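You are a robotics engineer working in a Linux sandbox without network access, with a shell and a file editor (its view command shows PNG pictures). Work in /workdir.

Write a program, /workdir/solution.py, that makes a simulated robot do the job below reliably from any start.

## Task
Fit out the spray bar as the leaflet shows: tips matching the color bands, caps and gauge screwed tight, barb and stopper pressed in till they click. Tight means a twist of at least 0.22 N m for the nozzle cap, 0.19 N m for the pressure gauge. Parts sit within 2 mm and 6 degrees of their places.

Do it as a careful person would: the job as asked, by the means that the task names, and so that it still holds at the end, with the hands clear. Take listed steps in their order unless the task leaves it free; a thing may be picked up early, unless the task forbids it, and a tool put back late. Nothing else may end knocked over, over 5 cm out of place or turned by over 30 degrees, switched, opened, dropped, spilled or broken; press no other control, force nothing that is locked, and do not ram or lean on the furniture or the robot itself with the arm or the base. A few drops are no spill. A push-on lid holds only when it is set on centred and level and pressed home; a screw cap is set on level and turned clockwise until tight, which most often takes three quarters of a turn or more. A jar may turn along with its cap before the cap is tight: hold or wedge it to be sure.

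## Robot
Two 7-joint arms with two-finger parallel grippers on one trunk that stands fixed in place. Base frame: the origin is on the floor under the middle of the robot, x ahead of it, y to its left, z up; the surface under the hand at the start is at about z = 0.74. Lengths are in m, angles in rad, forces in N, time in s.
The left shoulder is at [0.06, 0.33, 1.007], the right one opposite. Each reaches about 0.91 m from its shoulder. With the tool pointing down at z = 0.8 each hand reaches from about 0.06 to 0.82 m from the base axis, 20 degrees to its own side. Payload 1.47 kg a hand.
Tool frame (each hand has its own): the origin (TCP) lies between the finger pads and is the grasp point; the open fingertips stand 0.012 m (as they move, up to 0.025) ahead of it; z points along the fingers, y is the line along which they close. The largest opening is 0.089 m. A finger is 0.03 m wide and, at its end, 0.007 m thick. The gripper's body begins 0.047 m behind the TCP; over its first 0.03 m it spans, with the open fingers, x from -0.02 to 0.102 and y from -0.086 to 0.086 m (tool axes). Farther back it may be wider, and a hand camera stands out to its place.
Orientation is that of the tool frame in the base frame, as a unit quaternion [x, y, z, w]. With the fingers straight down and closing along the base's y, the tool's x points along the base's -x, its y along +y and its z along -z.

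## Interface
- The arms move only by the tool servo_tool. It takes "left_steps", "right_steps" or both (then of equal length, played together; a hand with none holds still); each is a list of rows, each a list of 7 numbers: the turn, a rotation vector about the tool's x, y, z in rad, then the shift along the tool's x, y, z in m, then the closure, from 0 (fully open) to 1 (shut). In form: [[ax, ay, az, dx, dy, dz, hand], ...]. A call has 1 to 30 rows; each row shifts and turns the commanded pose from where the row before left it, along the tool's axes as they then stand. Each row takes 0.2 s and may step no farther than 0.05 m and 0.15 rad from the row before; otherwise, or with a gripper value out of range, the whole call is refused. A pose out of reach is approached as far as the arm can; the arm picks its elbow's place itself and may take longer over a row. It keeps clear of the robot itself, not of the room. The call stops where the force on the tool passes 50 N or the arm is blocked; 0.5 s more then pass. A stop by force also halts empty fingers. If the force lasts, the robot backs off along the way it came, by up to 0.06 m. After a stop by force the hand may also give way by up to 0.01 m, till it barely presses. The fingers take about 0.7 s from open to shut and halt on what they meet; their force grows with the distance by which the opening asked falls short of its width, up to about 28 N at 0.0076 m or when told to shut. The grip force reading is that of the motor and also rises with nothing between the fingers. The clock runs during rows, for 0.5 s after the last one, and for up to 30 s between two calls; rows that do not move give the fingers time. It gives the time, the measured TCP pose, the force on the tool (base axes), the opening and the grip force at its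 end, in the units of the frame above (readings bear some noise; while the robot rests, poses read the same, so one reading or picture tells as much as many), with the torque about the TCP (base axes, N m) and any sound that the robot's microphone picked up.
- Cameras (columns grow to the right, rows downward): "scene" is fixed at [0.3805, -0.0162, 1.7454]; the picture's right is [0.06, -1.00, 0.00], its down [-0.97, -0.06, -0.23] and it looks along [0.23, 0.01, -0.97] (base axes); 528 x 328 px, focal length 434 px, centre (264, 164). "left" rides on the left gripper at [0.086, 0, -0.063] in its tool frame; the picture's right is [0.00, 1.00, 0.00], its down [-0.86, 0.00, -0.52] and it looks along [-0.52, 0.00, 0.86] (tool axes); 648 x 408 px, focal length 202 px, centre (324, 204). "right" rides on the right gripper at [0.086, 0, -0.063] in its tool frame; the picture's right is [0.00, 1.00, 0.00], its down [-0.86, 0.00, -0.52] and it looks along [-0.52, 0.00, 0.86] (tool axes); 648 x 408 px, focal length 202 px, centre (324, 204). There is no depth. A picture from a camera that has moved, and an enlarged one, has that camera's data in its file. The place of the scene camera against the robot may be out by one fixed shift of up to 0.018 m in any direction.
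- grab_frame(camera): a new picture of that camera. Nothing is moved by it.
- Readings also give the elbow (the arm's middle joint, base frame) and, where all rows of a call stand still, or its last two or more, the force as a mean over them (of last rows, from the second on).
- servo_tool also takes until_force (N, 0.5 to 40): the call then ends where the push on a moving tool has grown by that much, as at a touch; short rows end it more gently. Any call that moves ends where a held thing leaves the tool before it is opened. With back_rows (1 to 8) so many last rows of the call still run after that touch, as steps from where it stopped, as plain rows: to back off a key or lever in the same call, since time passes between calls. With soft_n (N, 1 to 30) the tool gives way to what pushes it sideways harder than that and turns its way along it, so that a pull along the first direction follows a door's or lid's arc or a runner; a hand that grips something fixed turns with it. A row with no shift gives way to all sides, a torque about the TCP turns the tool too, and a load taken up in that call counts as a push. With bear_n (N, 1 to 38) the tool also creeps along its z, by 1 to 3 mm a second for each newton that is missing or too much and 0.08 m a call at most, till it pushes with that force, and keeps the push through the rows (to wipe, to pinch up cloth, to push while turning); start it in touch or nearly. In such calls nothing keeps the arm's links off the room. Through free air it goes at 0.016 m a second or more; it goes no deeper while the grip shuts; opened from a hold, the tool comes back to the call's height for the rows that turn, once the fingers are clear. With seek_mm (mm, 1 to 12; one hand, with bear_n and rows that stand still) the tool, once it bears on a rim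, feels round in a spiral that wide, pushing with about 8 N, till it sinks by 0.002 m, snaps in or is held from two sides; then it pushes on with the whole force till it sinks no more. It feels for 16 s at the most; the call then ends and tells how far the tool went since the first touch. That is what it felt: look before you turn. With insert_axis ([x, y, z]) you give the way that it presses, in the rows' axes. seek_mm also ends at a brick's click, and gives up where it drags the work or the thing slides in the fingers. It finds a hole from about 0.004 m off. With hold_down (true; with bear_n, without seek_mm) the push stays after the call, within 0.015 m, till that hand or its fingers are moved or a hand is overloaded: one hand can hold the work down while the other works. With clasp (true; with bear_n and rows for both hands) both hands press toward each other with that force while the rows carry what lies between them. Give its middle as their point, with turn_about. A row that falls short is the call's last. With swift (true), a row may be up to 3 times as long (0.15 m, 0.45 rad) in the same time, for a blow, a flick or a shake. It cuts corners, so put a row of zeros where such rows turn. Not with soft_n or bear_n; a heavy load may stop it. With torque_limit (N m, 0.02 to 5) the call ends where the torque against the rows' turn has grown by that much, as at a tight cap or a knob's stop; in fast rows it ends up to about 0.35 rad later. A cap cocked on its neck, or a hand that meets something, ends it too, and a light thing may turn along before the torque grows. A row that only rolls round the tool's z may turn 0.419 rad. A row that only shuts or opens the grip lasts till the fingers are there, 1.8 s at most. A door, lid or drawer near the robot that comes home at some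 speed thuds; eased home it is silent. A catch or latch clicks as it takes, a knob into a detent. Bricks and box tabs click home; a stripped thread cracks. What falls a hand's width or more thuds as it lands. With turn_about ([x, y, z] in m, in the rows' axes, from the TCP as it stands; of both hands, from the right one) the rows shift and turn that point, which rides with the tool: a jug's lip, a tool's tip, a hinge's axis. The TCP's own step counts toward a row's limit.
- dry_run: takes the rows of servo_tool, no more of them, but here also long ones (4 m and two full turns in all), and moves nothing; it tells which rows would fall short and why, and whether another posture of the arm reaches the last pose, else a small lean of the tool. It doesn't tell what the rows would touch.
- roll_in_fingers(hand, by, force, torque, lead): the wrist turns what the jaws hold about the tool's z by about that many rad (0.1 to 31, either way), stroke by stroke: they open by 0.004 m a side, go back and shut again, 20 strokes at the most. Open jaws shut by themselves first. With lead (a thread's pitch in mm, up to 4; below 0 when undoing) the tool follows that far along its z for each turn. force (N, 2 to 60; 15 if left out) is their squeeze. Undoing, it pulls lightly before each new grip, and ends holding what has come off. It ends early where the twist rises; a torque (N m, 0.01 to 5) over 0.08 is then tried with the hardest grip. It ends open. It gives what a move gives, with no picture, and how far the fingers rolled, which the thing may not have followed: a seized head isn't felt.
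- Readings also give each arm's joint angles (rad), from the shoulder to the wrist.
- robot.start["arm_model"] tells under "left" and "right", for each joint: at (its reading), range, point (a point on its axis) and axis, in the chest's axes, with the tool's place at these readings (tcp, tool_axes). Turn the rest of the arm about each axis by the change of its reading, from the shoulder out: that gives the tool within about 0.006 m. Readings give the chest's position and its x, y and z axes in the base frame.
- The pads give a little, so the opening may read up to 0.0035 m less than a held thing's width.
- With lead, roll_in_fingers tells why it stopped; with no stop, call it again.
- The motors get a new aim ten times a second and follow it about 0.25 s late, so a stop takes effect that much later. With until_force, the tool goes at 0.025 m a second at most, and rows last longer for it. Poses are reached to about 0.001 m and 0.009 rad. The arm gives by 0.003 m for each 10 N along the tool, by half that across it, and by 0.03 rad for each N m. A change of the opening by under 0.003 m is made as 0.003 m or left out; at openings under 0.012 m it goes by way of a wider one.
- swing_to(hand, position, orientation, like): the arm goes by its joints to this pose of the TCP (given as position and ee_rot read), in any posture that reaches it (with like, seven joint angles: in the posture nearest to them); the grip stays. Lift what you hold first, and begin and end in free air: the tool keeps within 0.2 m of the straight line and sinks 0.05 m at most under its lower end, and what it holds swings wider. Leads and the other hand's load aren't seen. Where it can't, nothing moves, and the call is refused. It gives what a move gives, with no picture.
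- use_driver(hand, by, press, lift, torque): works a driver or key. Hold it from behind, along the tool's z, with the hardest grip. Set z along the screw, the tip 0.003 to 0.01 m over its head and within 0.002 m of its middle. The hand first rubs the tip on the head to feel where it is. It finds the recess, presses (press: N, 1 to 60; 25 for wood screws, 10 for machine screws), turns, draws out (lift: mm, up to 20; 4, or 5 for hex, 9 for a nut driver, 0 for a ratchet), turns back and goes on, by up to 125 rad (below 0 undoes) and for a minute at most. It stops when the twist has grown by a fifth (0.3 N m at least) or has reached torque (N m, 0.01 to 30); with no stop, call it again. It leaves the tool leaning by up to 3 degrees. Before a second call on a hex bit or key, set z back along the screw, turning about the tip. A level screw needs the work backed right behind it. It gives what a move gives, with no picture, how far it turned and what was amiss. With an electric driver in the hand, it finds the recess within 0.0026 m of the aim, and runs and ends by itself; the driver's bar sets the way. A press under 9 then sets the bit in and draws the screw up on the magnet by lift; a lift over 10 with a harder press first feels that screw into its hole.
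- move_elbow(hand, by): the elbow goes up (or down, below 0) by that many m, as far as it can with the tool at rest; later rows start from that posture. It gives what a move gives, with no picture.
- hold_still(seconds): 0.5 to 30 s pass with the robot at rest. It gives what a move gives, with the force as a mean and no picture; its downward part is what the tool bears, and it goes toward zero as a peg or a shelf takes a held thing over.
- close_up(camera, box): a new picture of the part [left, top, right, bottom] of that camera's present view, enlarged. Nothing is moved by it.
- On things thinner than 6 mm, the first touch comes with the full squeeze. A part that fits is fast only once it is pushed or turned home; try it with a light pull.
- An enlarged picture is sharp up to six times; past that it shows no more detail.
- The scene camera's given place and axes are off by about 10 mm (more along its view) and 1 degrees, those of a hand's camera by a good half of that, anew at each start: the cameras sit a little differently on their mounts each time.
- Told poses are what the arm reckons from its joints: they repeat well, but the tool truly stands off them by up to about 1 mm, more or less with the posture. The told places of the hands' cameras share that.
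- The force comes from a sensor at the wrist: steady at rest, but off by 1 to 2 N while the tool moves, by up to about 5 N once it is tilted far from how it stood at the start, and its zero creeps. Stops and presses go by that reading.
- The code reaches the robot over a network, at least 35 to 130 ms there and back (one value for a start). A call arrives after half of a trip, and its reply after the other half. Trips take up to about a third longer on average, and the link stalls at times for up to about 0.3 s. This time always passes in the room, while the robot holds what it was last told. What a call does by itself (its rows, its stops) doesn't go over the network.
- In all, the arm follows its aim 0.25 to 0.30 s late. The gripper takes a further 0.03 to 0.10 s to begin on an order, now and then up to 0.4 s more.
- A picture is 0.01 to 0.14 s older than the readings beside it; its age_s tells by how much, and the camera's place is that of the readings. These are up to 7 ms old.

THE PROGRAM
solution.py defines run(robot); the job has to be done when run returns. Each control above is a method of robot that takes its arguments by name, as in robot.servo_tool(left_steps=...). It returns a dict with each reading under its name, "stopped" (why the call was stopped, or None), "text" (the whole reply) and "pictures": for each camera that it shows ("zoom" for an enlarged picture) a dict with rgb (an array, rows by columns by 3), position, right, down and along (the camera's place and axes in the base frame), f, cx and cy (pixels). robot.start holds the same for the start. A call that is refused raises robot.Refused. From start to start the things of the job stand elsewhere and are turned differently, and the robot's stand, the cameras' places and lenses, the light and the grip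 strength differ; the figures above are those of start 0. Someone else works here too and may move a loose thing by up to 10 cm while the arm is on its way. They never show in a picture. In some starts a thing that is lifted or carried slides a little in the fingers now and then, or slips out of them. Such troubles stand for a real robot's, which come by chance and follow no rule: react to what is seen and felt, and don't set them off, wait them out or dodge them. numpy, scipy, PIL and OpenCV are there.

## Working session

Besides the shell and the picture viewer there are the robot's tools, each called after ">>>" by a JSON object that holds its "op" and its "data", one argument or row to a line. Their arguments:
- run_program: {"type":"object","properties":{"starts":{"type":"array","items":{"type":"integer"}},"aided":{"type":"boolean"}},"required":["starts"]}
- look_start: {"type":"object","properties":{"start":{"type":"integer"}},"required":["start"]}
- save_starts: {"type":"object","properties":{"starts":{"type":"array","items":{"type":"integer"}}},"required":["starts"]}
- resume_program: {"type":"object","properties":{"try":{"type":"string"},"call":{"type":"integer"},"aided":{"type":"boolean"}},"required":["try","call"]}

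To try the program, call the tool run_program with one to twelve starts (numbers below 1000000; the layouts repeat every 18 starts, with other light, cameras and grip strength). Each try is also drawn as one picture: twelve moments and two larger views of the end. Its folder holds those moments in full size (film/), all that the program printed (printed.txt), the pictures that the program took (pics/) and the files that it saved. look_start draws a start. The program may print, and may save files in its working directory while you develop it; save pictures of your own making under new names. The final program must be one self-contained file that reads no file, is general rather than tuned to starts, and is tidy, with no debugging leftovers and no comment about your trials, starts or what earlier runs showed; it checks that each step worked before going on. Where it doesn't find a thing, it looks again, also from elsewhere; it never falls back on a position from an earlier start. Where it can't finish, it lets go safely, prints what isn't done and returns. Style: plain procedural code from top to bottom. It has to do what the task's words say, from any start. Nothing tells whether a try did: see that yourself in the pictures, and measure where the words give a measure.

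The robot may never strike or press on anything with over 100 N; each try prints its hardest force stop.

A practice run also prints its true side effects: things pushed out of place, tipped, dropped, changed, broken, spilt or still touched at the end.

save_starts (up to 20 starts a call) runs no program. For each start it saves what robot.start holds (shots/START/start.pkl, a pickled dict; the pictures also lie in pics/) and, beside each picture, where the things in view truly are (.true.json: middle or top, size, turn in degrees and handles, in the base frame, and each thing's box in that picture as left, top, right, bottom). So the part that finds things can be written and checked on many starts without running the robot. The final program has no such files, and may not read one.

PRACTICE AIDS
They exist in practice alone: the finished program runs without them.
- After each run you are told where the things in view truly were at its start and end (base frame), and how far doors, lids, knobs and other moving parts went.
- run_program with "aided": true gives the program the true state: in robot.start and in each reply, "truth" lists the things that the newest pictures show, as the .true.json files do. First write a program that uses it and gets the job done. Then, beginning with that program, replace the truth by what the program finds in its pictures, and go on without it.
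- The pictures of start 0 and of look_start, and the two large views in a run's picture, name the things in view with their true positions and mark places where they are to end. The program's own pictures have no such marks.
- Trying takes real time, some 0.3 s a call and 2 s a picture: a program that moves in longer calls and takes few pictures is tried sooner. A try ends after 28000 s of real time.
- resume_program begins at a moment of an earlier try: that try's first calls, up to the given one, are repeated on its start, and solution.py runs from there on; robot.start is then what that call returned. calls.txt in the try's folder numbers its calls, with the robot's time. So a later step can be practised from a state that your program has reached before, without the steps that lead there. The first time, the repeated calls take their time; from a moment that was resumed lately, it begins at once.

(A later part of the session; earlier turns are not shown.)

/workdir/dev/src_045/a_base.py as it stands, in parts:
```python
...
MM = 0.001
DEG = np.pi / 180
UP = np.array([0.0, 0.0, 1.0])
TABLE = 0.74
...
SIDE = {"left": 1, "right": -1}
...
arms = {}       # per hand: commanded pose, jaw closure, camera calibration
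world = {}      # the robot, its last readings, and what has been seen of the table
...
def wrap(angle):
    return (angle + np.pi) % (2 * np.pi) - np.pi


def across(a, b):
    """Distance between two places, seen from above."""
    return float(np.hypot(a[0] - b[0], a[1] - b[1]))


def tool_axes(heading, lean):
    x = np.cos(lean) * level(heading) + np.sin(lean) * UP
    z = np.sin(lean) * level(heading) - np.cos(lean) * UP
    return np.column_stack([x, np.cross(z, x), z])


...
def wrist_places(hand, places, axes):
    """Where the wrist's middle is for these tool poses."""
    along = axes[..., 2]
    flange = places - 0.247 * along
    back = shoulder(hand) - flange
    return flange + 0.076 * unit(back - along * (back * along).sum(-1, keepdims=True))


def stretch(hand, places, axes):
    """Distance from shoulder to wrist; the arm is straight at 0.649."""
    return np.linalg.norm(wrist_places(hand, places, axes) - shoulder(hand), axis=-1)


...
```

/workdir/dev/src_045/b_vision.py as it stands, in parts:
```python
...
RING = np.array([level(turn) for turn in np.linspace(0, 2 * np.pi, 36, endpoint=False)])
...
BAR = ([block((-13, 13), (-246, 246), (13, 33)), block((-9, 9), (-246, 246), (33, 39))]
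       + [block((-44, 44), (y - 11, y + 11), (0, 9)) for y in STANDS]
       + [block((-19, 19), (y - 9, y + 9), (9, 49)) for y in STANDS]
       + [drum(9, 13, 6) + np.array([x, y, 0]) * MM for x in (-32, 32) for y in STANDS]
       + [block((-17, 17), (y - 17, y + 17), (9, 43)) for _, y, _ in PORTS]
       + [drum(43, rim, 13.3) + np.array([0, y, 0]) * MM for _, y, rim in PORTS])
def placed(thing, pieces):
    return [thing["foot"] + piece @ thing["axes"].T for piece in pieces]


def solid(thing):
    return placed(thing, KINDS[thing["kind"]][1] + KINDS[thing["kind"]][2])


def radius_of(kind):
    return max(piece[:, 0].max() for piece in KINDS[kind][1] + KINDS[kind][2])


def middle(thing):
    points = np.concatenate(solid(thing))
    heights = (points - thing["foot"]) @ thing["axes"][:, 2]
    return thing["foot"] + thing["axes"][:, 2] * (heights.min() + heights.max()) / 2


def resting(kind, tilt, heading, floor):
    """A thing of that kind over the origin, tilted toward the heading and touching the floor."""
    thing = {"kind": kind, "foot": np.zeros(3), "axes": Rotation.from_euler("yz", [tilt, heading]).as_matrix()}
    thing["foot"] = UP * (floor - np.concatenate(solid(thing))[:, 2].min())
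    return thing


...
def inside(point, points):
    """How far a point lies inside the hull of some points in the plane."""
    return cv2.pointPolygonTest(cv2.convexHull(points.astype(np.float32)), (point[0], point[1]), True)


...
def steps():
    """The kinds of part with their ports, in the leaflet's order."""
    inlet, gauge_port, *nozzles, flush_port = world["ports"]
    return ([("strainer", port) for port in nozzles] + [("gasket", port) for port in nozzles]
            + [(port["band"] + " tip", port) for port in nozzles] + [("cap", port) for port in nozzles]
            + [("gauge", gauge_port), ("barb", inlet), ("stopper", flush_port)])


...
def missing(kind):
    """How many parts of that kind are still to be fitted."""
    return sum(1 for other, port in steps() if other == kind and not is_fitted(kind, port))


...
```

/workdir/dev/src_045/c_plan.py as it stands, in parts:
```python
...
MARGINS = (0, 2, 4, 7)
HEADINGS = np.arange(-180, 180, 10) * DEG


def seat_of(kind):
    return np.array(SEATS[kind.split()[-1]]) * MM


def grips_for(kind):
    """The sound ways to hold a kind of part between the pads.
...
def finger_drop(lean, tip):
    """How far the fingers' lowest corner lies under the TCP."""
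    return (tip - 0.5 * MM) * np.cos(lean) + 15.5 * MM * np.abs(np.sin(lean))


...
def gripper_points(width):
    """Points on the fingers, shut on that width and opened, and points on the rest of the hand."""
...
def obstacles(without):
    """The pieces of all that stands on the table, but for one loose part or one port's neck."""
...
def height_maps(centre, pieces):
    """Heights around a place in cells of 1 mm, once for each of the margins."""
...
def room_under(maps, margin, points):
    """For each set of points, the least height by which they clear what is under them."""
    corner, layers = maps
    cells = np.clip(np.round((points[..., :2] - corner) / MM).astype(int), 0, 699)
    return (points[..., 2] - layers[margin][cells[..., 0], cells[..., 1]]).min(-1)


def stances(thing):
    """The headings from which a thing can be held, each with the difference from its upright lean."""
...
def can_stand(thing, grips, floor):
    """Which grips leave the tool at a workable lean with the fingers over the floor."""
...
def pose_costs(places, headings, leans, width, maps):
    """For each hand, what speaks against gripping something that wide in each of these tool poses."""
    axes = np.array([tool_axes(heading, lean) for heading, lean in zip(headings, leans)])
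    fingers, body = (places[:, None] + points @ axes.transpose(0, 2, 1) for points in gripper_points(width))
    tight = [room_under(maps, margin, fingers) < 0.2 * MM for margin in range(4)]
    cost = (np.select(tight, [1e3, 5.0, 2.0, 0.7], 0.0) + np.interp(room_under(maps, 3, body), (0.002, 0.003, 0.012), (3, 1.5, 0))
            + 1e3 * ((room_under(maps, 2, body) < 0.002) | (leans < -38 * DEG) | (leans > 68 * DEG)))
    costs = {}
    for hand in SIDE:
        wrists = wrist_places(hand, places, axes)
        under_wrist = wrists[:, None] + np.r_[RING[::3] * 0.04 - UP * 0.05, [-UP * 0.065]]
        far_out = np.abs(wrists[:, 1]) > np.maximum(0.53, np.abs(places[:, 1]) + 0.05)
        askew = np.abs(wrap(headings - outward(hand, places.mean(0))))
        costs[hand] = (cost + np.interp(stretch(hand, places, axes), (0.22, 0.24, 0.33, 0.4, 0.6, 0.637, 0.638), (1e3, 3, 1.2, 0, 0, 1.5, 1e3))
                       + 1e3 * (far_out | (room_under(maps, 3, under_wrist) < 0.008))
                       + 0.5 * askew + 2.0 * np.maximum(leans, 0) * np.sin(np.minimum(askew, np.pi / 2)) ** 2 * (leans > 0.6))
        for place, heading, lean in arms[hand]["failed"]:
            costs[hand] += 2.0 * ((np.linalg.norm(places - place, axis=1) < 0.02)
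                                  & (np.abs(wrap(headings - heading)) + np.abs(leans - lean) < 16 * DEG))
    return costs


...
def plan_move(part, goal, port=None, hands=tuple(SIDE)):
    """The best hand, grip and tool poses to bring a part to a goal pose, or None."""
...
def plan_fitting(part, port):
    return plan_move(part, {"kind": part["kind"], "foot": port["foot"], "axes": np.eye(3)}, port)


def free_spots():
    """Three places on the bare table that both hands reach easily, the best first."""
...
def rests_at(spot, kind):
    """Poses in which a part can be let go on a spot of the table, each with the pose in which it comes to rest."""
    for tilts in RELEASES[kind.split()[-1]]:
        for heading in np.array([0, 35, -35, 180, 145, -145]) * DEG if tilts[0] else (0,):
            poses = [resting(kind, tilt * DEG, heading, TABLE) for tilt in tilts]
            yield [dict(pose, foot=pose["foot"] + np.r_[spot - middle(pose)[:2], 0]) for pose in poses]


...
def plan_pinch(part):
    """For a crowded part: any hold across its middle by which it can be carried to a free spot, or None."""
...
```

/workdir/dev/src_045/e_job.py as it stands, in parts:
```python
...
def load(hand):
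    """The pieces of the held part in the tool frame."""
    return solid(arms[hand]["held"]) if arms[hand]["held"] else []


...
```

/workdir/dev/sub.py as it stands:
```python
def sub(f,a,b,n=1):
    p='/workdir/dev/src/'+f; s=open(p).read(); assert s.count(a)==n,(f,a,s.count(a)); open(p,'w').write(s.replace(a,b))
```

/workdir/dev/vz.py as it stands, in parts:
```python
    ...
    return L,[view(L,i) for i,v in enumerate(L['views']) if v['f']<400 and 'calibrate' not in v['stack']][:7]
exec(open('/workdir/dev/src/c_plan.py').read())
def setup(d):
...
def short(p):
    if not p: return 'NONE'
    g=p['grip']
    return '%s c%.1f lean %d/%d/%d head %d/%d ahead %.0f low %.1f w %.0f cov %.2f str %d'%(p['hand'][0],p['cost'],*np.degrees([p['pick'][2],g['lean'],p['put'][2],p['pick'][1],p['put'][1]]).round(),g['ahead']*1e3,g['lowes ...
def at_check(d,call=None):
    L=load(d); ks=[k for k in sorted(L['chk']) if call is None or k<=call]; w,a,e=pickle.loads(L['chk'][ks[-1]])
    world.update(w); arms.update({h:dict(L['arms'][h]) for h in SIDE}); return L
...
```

View /workdir/v/a.png

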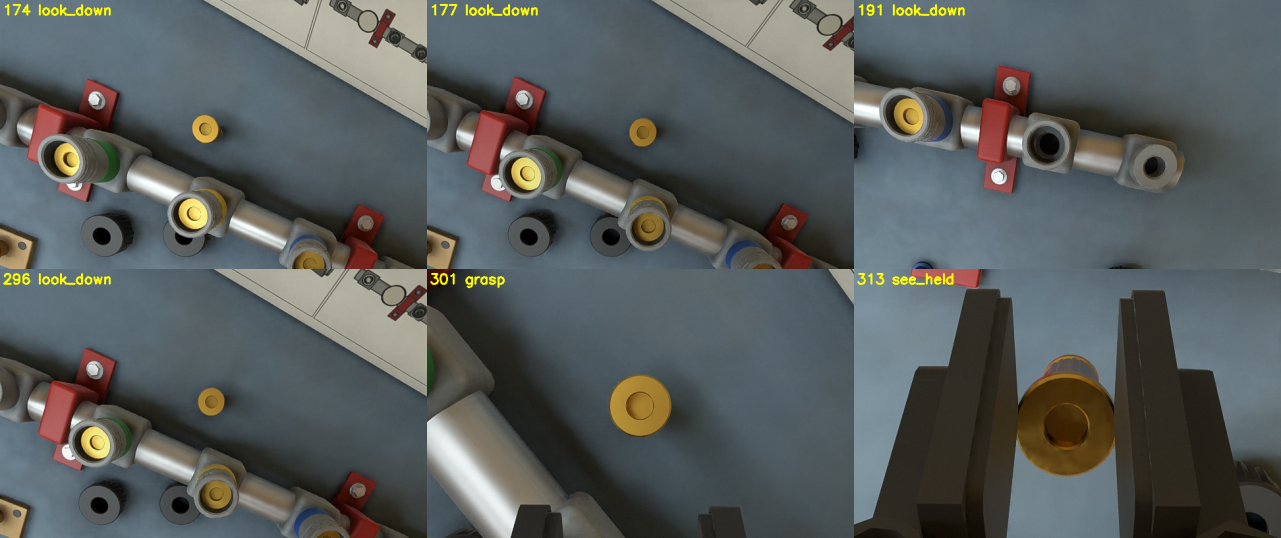

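```bash
cd /workdir; cat > /tmp/t2.py <<'E'
exec(open('/workdir/dev/vz.py').read())
L=at_check('/workdir/runs/030_start62',156)
part=max([p for p in world['parts'] if p['kind']=='strainer'],key=lambda q:q['foot'][0])
maps=height_maps(part['foot'],obstacles(part))
G=grips_for('strainer')
ok=can_stand(part,G,TABLE)&(G['lowest']>=0.017)&(G['cover']>0.45)
print(ok.sum())
for hand in SIDE:
  print(hand)
  for lean in np.arange(0,66,5):
    row=[]
    for head in np.arange(-70,91,10):
        best=None
        for i in np.flatnonzero(ok&(np.abs(G['lean']-lean*DEG)<0.01)):
            ax=tool_axes(head*DEG,lean*DEG); pl=part['foot']-ax@G['foot'][i]
            f,b=(pl+p@ax.T for p in gripper_points(G['width'][i]))
            st=stretch(hand,pl,ax)
            rf,rb=room_under(maps,0,f),room_under(maps,2,b)
            s=min((0.638-st),rf-0.0002,rb-0.002)
            if best is None or s>best[0]: best=(s,'SFB'[np.argmin([(0.638-st),rf-0.0002,rb-0.002])])
        row.append('%4.0f%s'%(best[0]*1e3,best[1]) if best else '   - ')
    print('%3d'%lean,''.join(row))
E
python3 /tmp/t2.py
```

```text
949
left
  0  -88S -86S -85S -84S -84S -84S -84S -85S -86S -88S -90S -92S -94S -97S -97S -94S -92S
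  5  -72S -67S -64S -62S -61S -61S -62S -64S -67S -72S -77S -82S -89S -95S -99S-100S-102S
 10  -56S -49S -44S -40S -38S -38S -40S -44S -49S -56S -64S -74S -84S -94S-101S-107S-112S
 15  -44S -35S -28S -24B -25B -25B -26B -28S -35S -44S -55S -67S -80S -94S-104S-114S-123S
 20  -35S -24S -17B -17S -22S -20S -17S -18S -23S -34S -47S -62S -78S -94S-108S-121S-134S
 25  -24S -14S -13B -18B -18B -13B  -6S  -8S -15S -24S -39S -56S -75S -94S-112S-129S-145S
 30  -15S -12F -14B -22B -24B -16B -10B  -4B  -6S -17S -31S -51S -73S -95S-116S-137S-157S
 35  -10F -11B -15B -15B -26B -26B -17B  -9B  -9B -15B -24S -47S -72S -97S-121S-146S-169S
 40  -10F -12F -15B -22B -28B -28B -22B -16B -16B -17B -18S -43S -71S -99S-127S-155S-181S
 45  -11B -11B -16B -23B -31B -31B -27B -23B -23B -22B -14B -40S -71S-102S-132S-163S-192S
 50  -19B -17B -17B -26B -34B -34B -32B -28B -27B -26B -20B -38S -71S-105S-139S-172S-203S
 55  -24B -24B -22B -26B -37B -37B -36B -32B -31B -30B -27B -37S -73S-109S-145S-180S-214S
 60  -28B -28B -28B -28B -40B -40B -39B -36B -34B -33B -31B -37S -75S-113S-151S-188S-224S
 65  -33B -33B -33B -33B -43B -43B -43B -40B -38B -37B -36B -39S -78S-117S-157S-196S-233S
right
  0  -89S -89S -86S -84S -82S -80S -79S -77S -77S -76S -76S -77S -78S -79S -81S -83S -85S
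  5  -91S -87S -80S -74S -68S -63S -59S -56S -54S -53S -53S -54S -57S -60S -65S -70S -76S
 10  -93S -86S -75S -65S -56S -47S -41S -35S -32S -30S -31S -33S -37S -43S -50S -58S -68S
 15  -95S -85S -71S -58S -46S -35S -26B -25S -19S -17B -16F -18S -25S -29S -38S -49S -62S
 20  -98S -85S -68S -52S -38S -27B -21S -13S  -9F -12S -13S -13F -14F -20S -28S -42S -57S
 25 -102S -85S -65S -46S -29S -22S -11S  -3B   0S  -5B -13B  -7F  -8F -12F -25S -34S -52S
 30 -106S -85S -63S -41S -26S -16B -10B  -4B  -4B -14B -14B  -7F  -9F -10F -14B -28B -47S
 35 -111S -86S -61S -36S -26B -26B -17B  -9B  -9B -15B -14B  -7B  -9B -15F -19B -26B -43S
 40 -116S -88S -60S -32S -28B -28B -22B -16B -16B -17B -12B -11B -13B -20B -28B -28B -40S
 45 -121S -90S -60S -29S -31B -31B -27B -23B -23B -22B -14B -18B -20B -23B -31B -31B -38S
 50 -127S -94S -60S -27S -34B -34B -32B -28B -27B -26B -20B -24B -27B -28B -34B -34B -36S
 55 -133S -97S -61S -26B -37B -37B -36B -32B -31B -30B -27B -29B -33B -36B -37B -37B -37B
 60 -139S-101S -63S -28B -40B -40B -39B -36B -34B -33B -31B -33B -43B -43B -43B -43B -37S
 65 -145S-105S -66S -33B -43B -43B -43B -40B -38B -37B -36B -38B -53B -53B -53B -53B -38S
```

```bash
cd /workdir; python3 - <<'E'
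exec(open('/workdir/dev/sub.py').read())
sub('c_plan.py','''    cost = (np.select(tight, [1e3, 5.0, 2.0, 0.7], 0.0) + np.interp(room_under(maps, 3, body), (0.002, 0.003, 0.012), (3, 1.5, 0))
            + 1e3 * ((room_under(maps, 2, body) < 0.002) | (leans < -38 * DEG) | (leans > 68 * DEG)))
''','''    cost = (np.select(tight, [1e3, 5.0, 2.0, 0.7], 0.0)
            + np.select([room_under(maps, margin, body) < margin * MM for margin in (1, 2)], [1e3, 5.0], 0.0)
            + np.interp(room_under(maps, 3, body), (0.002, 0.003, 0.012), (3, 1.5, 0))
            + 1e3 * ((leans < -38 * DEG) | (leans > 68 * DEG)))
''')
sub('c_plan.py','''        costs[hand] = (cost + np.interp(stretch(hand, places, axes), (0.22, 0.24, 0.33, 0.4, 0.6, 0.637, 0.638), (1e3, 3, 1.2, 0, 0, 1.5, 1e3))
''','''        costs[hand] = (cost + np.interp(stretch(hand, places, axes), *STRAIN)
''')
sub('c_plan.py','''HEADINGS = np.arange(-180, 180, 10) * DEG
''','''HEADINGS = np.arange(-180, 180, 10) * DEG
# Distances from shoulder to wrist, and what speaks against each.
STRAIN = (0.22, 0.24, 0.33, 0.4, 0.6, 0.637, 0.6371, 0.643, 0.6431), (1e3, 3, 1.2, 0, 0, 1.5, 5, 6, 1e3)
''')
E
cat > /tmp/t3.py <<'E'
exec(open('/workdir/dev/vz.py').read())
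L=at_check('/workdir/runs/030_start62',156)
part=max([p for p in world['parts'] if p['kind']=='strainer'],key=lambda q:q['foot'][0]); port=[q for q in world['ports'][2:6] if not q['holds']][0]
f0=part['foot'].copy(); rng=np.random.default_rng(0)
for k in range(14):
    d=np.r_[rng.normal(0,1.5,2),0]*1e-3; part['foot']=f0+d
    p=plan_fitting(part,port)
    print(np.round(d[:2]*1e3,1),short(p), p and round(float(stretch(p['hand'],p['pick'][0],tool_axes(*p['pick'][1:]))),4))
E
python3 /tmp/t3.py
```

```text
[ 0.2 -0.2] r c6.1 lean 25/25/25 head 10/10 ahead 2 low 22.5 w 18 cov 0.89 str 120 0.6358
[1.  0.2] r c6.2 lean 25/25/25 head 10/10 ahead 2 low 22.5 w 18 cov 0.89 str 120 0.6366
[-0.8  0.5] r c9.4 lean 25/25/25 head 10/10 ahead 4 low 20.5 w 18 cov 0.99 str 120 0.6372
[2.  1.4] r c5.7 lean 25/25/25 head 10/10 ahead 0 low 20.5 w 18 cov 1.00 str 120 0.6362
[-1.1 -1.9] r c5.8 lean 25/25/25 head 10/10 ahead 4 low 20.5 w 18 cov 0.99 str 120 0.6359
[-0.9  0.1] r c5.9 lean 25/25/25 head 10/10 ahead 4 low 20.5 w 18 cov 0.99 str 120 0.6369
[-3.5 -0.3] r c12.1 lean 25/25/25 head 10/10 ahead 4 low 20.5 w 18 cov 0.99 str 120 0.6344
[-1.9 -1.1] r c9.4 lean 25/25/25 head 0/10 ahead 4 low 20.5 w 18 cov 0.99 str 120 0.6408
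[-0.8 -0.5] r c5.8 lean 25/25/25 head 10/10 ahead 4 low 20.5 w 18 cov 0.99 str 120 0.6367
[0.6 1.6] r c6.2 lean 25/25/25 head 10/10 ahead 2 low 22.5 w 18 cov 0.89 str 120 0.6369
[-0.2  2. ] r c7.5 lean 25/25/25 head 10/10 ahead 2 low 22.5 w 18 cov 0.89 str 120 0.6364
[-1.   0.5] r c6.2 lean 25/25/25 head 10/10 ahead 4 low 20.5 w 18 cov 0.99 str 120 0.637
[1.4 0.1] r c6.2 lean 25/25/25 head 10/10 ahead 2 low 22.5 w 18 cov 0.89 str 120 0.637
[-1.1 -1.4] r c5.8 lean 25/25/25 head 10/10 ahead 4 low 20.5 w 18 cov 0.99 str 120 0.6361
```

```bash
cd /workdir; cat > /tmp/t4.py <<'E'
exec(open('/workdir/dev/vz.py').read())
import collections
rows=[]
best={}
for d in sorted(glob.glob('/workdir/runs/039_*')+glob.glob('/workdir/runs/044_*')):
    k=int(d.split('start')[-1])%18
    best[k]=d
print(sorted(best))
W={}
for k,d in sorted(best.items()):
    L=load(d); w,a,e=pickle.loads(L['chk'][min(L['chk'])]); W[k]=(w,L['arms'])
    bar=w['bar']; 
    bp=np.concatenate([p for p in placed(bar,BAR)])
    out=[]
    for p in w['parts']:
        if p['agreed']<0.55: continue
        m=middle(p); loc=(m-bar['foot'])@bar['axes']
        dist=min(-inside(m,q[:,:2]) for q in placed(bar,BAR))
        rows.append((k,p['kind'],*m[:2],m[0]-bar['foot'][0],dist-radius_of(p['kind'])))
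        if m[0]>bar['foot'][0]-0.03 or dist<0.04: out.append('%s(%d,%d|%d)'%(p['kind'][:7],m[0]*1e3,m[1]*1e3,dist*1e3))
    print(k,np.round(bar['foot'][:2]*1e3),'leaf',round(w['leaflet'][0][:,0].min()*1e3),' '.join(out))
pickle.dump((W,rows),open('/tmp/W.pkl','wb'))
import matplotlib; matplotlib.use('Agg')
E
python3 /tmp/t4.py 2>&1 | cut -c1-220
```

```text
[0, 1, 2, 3, 4, 5, 6, 7, 8, 9, 10, 11, 12, 13, 14, 15, 16, 17]
0 [698.  16.] leaf 740 green t(617,115|36) yellow (654,-155|27) barb(663,-57|17) cap(659,33|21) cap(739,-181|24)
1 [698. -34.] leaf 776 green t(666,-298|25) cap(668,282|72)
2 [750. -84.] leaf 836 straine(769,182|21)
3 [ 700. -184.] leaf 760 cap(730,136|76) straine(649,-215|36) blue ti(663,-123|19) cap(657,-363|29) cap(678,-518|88)
4 [748. -34.] leaf 826 gauge(767,-318|38) straine(726,301|89) red tip(675,59|29) green t(697,121|32) straine(695,-7|36)
5 [698. -36.] leaf 836 gauge(695,-412|130) straine(668,366|157) blue ti(627,47|32) straine(726,151|15)
6 [698.  16.] leaf 756 gauge(645,-187|35) cap(749,246|34) green t(628,-54|39)
7 [698.  16.] leaf 790 barb(725,-312|83) cap(666,248|14) cap(646,-23|38)
8 [750. -34.] leaf 868 straine(706,-127|7) straine(797,-10|31) cap(689,40|31) cap(716,-19|16)
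9 [698. -36.] leaf 796 cap(791,167|76) cap(752,-299|44)
10 [700. -34.] leaf 772 green t(771,-230|54) stopper(665,24|17) cap(653,-95|29)
11 [700.  16.] leaf 828 stopper(699,-266|36) straine(794,73|66) straine(644,184|38)
12 [800.  14.] leaf 862 straine(763,286|35) yellow (779,61|7)
Traceback (most recent call last):
  File "/tmp/t4.py", line 21, in <module>
    print(k,np.round(bar['foot'][:2]*1e3),'leaf',round(w['leaflet'][0][:,0].min()*1e3),' '.join(out))
                                                       ~~~~~~~~~~~~^^^
IndexError: list index out of range
```

```bash
cd /workdir; sed -i "s/round(w\['leaflet'\]\[0\]\[:,0\].min()\*1e3)/w['leaflet'] and round(w['leaflet'][0][:,0].min()*1e3)/; s/^import matplotlib.*//" /tmp/t4.py; python3 /tmp/t4.py 2>&1 | cut -c1-220 | tail -6; cat > /tmp/t5.py <<'E'
exec(open('/workdir/dev/vz.py').read())
W,rows=pickle.load(open('/tmp/W.pkl','rb'))
im=np.full((620,1250,3),255,np.uint8)
col={'strainer':(0,160,200),'gasket':(0,90,255),'cap':(0,0,0),'gauge':(200,0,0),'barb':(120,120,120),'stopper':(200,0,200)}
P=lambda x,y:(int(625-y*1000),int(600-(x-0.32)*1000))
for k,kind,x,y,dx,dist in rows:
    cv2.circle(im,P(x,y),4,col.get(kind,(0,170,0)),-1)
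for x in (0.4,0.5,0.6,0.7,0.8): cv2.line(im,P(x,.6),P(x,-.6),(200,200,200)); cv2.putText(im,str(x),P(x,.6),0,.5,(0,0,0))
for y in (-.4,-.2,0,.2,.4): cv2.line(im,P(.33,y),P(.9,y),(200,200,200)); cv2.putText(im,str(y),P(.9,y),0,.5,(0,0,0))
cv2.imwrite('/workdir/v/a.png',im)
print(sorted(round(r[5]*1e3) for r in rows)[:30])
E
python3 /tmp/t5.py
```

```text
12 [800.  14.] leaf 862 straine(763,286|35) yellow (779,61|7)
13 [800. -84.] leaf [] stopper(766,-351|29)
14 [748.  16.] leaf 854 cap(713,-212|17) straine(708,226|22) cap(707,5|23)
15 [ 698. -184.] leaf 758 blue ti(666,-395|14) stopper(672,-148|12) straine(713,205|143)
16 [750. -84.] leaf 872 stopper(674,-222|35) red tip(697,63|25) yellow (770,178|18) straine(715,-53|21)
17 [698.  16.] leaf 794 cap(669,364|103) cap(749,230|34)
[-2, -1, -1, 0, 1, 1, 5, 5, 5, 6, 6, 7, 8, 9, 10, 10, 12, 13, 13, 13, 14, 14, 15, 16, 17, 18, 18, 18, 18, 20]
```

View /workdir/v/a.png

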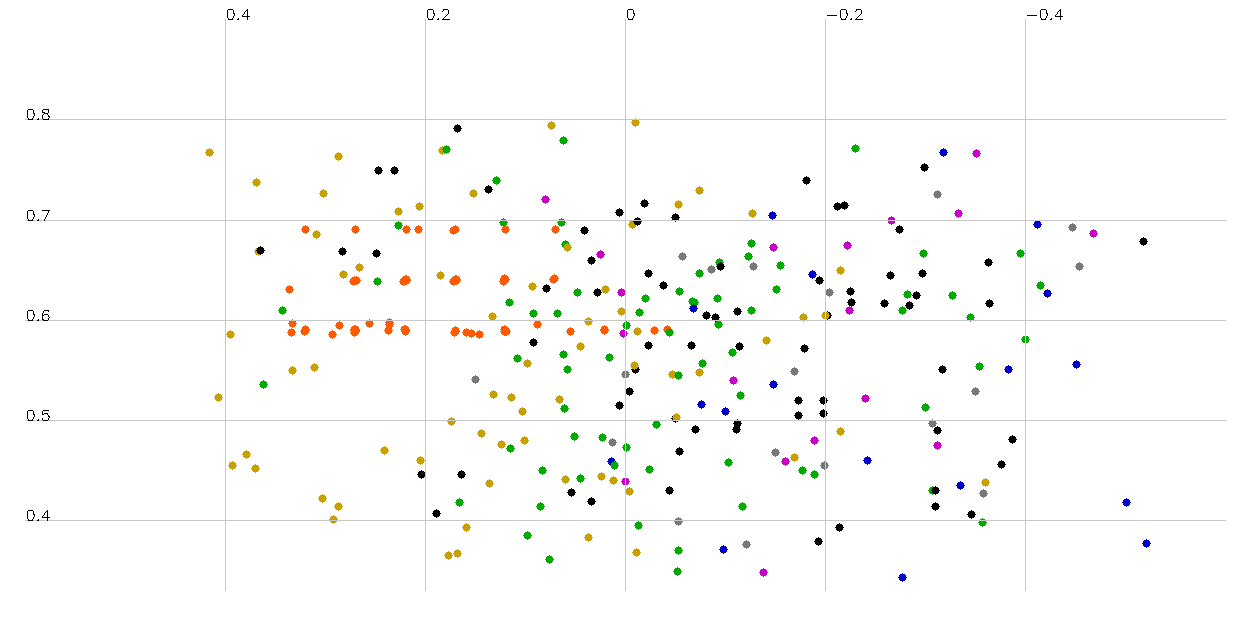

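```bash
cd /workdir; cat > dev/t60.py <<'E'
exec(open('/workdir/dev/vz.py').read())
import copy
W,rows=pickle.load(open('/tmp/W.pkl','rb'))
seed,N=int(sys.argv[1]),int(sys.argv[2]); rng=np.random.default_rng(seed)
def seated(port, kind):
    return {"kind": kind, "foot": port["foot"] - UP * seat_of(kind)[0], "axes": np.eye(3)}
def case(rng):
    while True:
        k=int(rng.integers(18)); w,a=W[k]; world.update(copy.deepcopy({n:v for n,v in w.items()})); arms.update({h:dict(a[h],failed=[]) for h in SIDE})
        st=steps(); n=int(rng.choice([0,1,2,3,8,9,10,11,12,13,14,15,16,17,18])); kind,port=st[n]
        for kk,pp in st[:n]: pp['holds'].append(seated(pp,kk))
        world['parts']=[p for p in world['parts'] if p['agreed']>0.55 and missing(p['kind']) and p['kind']!=kind]
        bar=world['bar']['foot']; spot=np.array([bar[0]+rng.uniform(-0.07,0.1),bar[1]+rng.uniform(-0.28,0.28),0])
        if spot[0]>0.80: continue
        tilt={'barb':97,'stopper':90}.get(kind,0)
        part=resting(kind,tilt*DEG,rng.uniform(0,6.28),TABLE); part['foot']=part['foot']+spot-middle(part)*(1,1,0)
        pts=np.concatenate(solid(part))[::3]
        gap=min(-inside(q,piece[:,:2]) for piece in placed(world['bar'],BAR)+world['leaflet'][:1]+[x for t in world['racks']+world['parts'] for x in solid(t)] if across(piece.mean(0),spot)<0.35 for q in pts)
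        if gap<0.005: continue
        world['parts'].append(part)
        return k,kind,port,part,spot,gap
if __name__=='__main__' and N:
  for i in range(N):
    k,kind,port,part,spot,gap=case(np.random.default_rng(seed*1000+i)); bar=world['bar']['foot']
    p=plan_fitting(part,port); how='fit'
    if not p:
        how='relay'
        for rel,rest in list(rests_at(free_spots()[0],kind))[:8]:
            p=plan_move(part,rel)
            if p: break
    if not p: how='pinch'; p=plan_pinch(part)
    print(seed*1000+i,k,kind.split()[-1],np.round(spot[:2]*1e3),'dx %d'%((spot[0]-bar[0])*1e3),'gap %d'%(gap*1e3),(how+' %.1f'%p['cost']) if p else 'NONE',flush=True)
E
(timeout 540 python3 dev/t60.py 1 130 > /tmp/o1.txt 2>&1 &  timeout 540 python3 dev/t60.py 2 130 > /tmp/o2.txt 2>&1; wait); cat /tmp/o1.txt /tmp/o2.txt | wc -l; cat /tmp/o1.txt /tmp/o2.txt | grep -c "dx [0-9]";  cat /tmp/o1.txt /tmp/o2.txt | grep "NONE\|pinch\|Error"
```

```text
260
134
1015 10 tip [733.  45.] dx 33 gap 7 NONE
1033 1 cap [779.  25.] dx 80 gap 14 NONE
1039 6 strainer [734.  70.] dx 35 gap 9 NONE
1044 1 barb [760. 130.] dx 62 gap 15 pinch 3.8
1063 7 stopper [765. -97.] dx 66 gap 7 NONE
1065 16 stopper [715. 110.] dx -35 gap 8 pinch 5.5
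1069 9 stopper [ 785. -227.] dx 86 gap 14 NONE
1089 1 stopper [737. -82.] dx 39 gap 12 NONE
1096 9 stopper [ 780. -180.] dx 82 gap 13 NONE
1097 15 stopper [ 734. -217.] dx 36 gap 6 NONE
1116 11 barb [777.  -4.] dx 76 gap 46 pinch 6.9
2032 6 tip [732. -32.] dx 34 gap 10 NONE
2042 10 tip [749. -58.] dx 49 gap 13 NONE
2076 5 barb [796.  24.] dx 97 gap 44 pinch 5.8
2095 3 barb [ 748. -164.] dx 47 gap 8 NONE
2127 9 stopper [772. -13.] dx 74 gap 14 NONE
```

```bash
cd /workdir; cat > /tmp/t6.py <<'E'
import sys; cases=[int(a) for a in sys.argv[1:]]; sys.argv=['',0,0]
exec(open('/workdir/dev/t60.py').read())
for c in cases:
  k,kind,port,part,spot,gap=case(np.random.default_rng(c))
  maps=height_maps(part['foot'],obstacles(part)); G=grips_for(kind)
  res=[]
  heads,offs=stances(part)
  for head,off in zip(heads,offs):
    lean=wrap(G['lean']+off); height=part['foot'][2]-G['foot'][:,0]*np.sin(lean)+G['foot'][:,2]*np.cos(lean)
    ok=(lean>-38*DEG)&(lean<68*DEG)&(height-finger_drop(lean,G['tip'])>TABLE+0.0003)
    idx=np.flatnonzero(ok); idx=idx[::max(1,len(idx)//500)]
    for i in idx:
        ax=tool_axes(head,lean[i]); pl=part['foot']-ax@G['foot'][i]
        st={h:float(stretch(h,pl,ax)) for h in SIDE}; h=min(st,key=st.get)
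        if st[h]>0.66: continue
        f,b=(pl+p@ax.T for p in gripper_points(G['width'][i]))
        wr=wrist_places(h,pl,ax)
        v=[0.643-st[h],room_under(maps,0,f)-0.0002,room_under(maps,1,b)-0.001,room_under(maps,3,wr+np.r_[RING[::3]*0.04-UP*0.05,[-UP*0.065]])-0.008]
        res.append((min(v),h,round(np.degrees(head)),round(np.degrees(lean[i])),np.round(np.array(v)*1e3),round(G['cover'][i],2),round(G['ahead'][i]*1e3),round(G['lowest'][i]*1e3)))
  res.sort(key=lambda r:-r[0]); print(c,kind,np.round(spot*1e3),'leaf',world['leaflet'] and round(world['leaflet'][0][:,0].min()*1e3),'feasible',sum(r[0]>0 for r in res))
  for r in res[:3]: print('   ',r[1:])
E
python3 /tmp/t6.py 1015 1033 1039 1063 1069 1089 > /tmp/o1.txt & python3 /tmp/t6.py 2032 2042 1096 1097 2095 2127 > /tmp/o2.txt; wait; cat /tmp/o1.txt /tmp/o2.txt | sed 's/np.float64//g; s/array//'
```

```text
1015 yellow tip [733.  45.   0.] leaf 772 feasible 0
    ('left', -180, -5, ([  2.,   8.,  -7., 170.]), (0.24), -6, 12)
    ('left', -180, -5, ([  4.,   8.,  -7., 170.]), (0.22), -4, 12)
    ('left', -170, -5, ([  1.,   9.,  -7., 140.]), (0.24), -6, 12)
1033 cap [779.  25.   0.] leaf 776 feasible 0
    ('left', 140, -15, ([ 10.,   4.,  -1., 133.]), (0.21), 14, 5)
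    ('left', 10, 30, ([ 32.,   5.,  -2., 147.]), (0.42), -2, 6)
    ('left', 130, -15, ([ -2.,   6.,  -2., 136.]), (0.22), 6, 7)
1039 strainer [734.  70.   0.] leaf 756 feasible 2
    ('left', 160, -5, ([ 12.,  23.,   1., 151.]), (0.54), -6, 23)
    ('left', 170, -10, ([ 36.,  21.,   0., 206.]), (0.96), -2, 22)
    ('left', 170, -5, ([ 20.,  19.,  -1., 178.]), (1.0), 2, 20)
1063 stopper [765. -97.   0.] leaf 790 feasible 0
    ('right', 163, 0, ([ -7.,  -4.,  -8., 125.]), (0.45), 22, -22)
    ('right', 163, 0, ([ -7.,  -6., -10., 123.]), (0.63), 20, -22)
    ('right', 163, 0, ([ -8.,  -8., -12., 121.]), (0.71), 18, -20)
1069 stopper [ 785. -227.    0.] leaf 796 feasible 0
    ('right', 89, -5, ([-14.,  10., -66., 140.]), (0.21), -24, -21)
    ('right', 89, 0, ([-10.,   9., -67., 147.]), (0.26), -22, -24)
    ('right', 89, 0, ([-11.,   9., -67., 147.]), (0.51), -22, -20)
1089 stopper [737. -82.   0.] leaf 776 feasible 0
    ('right', 71, 20, ([ 40.,   7., -12., 112.]), (0.4), -24, 19)
    ('right', 71, 15, ([ 32., -11., -17., 121.]), (0.28), -24, 10)
    ('right', 71, 20, ([ 40.,   4., -18., 110.]), (0.69), -22, 18)
2032 red tip [732. -32.   0.] leaf 756 feasible 0
    ('right', -180, -5, ([ -1.,  11.,   1., 122.]), (0.22), -4, 12)
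    ('right', -180, -5, ([ -1.,   9.,  -1., 120.]), (0.37), -4, 10)
    ('right', -180, -5, ([  1.,  10.,  -1., 137.]), (0.29), -2, 11)
2042 red tip [749. -58.   0.] leaf 772 feasible 1
    ('right', -180, -5, ([  3.,   9.,   2., 120.]), (0.31), 6, 10)
    ('right', -180, -5, ([  3.,   7.,  -0., 118.]), (0.48), 6, 8)
    ('right', -170, -5, ([  5.,   9.,  -1., 136.]), (0.31), 6, 10)
1096 stopper [ 780. -180.    0.] leaf 796 feasible 0
    ('right', 171, 0, ([  2.,   9.,  -8., 110.]), (0.45), 22, -22)
    ('right', 171, 0, ([ -8.,   9.,  -8., 110.]), (0.3), 22, -10)
    ('right', 171, 0, ([  6.,   7., -10., 121.]), (0.25), 20, -26)
1097 stopper [ 734. -217.    0.] leaf 758 feasible 0
    ('right', 52, 25, ([111., -26., -29., 167.]), (0.28), 24, -1)
    ('right', 52, 25, ([109., -28., -31., 165.]), (0.81), 22, -2)
    ('right', 52, 25, ([112., -31., -31., 165.]), (0.48), 22, 2)
2095 barb [ 748. -164.    0.] leaf 760 feasible 0
    ('right', 72, 52, ([ 84., -45., -58., 111.]), (0.29), 24, -1)
    ('right', 72, 52, ([ 83., -47., -60., 109.]), (0.64), 22, -1)
    ('right', 72, 12, ([ 45., -64., -53., 126.]), (0.4), 24, 27)
2127 stopper [772. -13.   0.] leaf 796 feasible 0
    ('right', 173, -10, ([ -7.,   3.,  -7., 120.]), (0.52), -18, 16)
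    ('right', 173, -15, ([  2.,   6.,  -8., 183.]), (0.32), -22, 5)
    ('right', 353, 25, ([ 30.,   5.,  -8., 160.]), (0.48), 22, 2)
```

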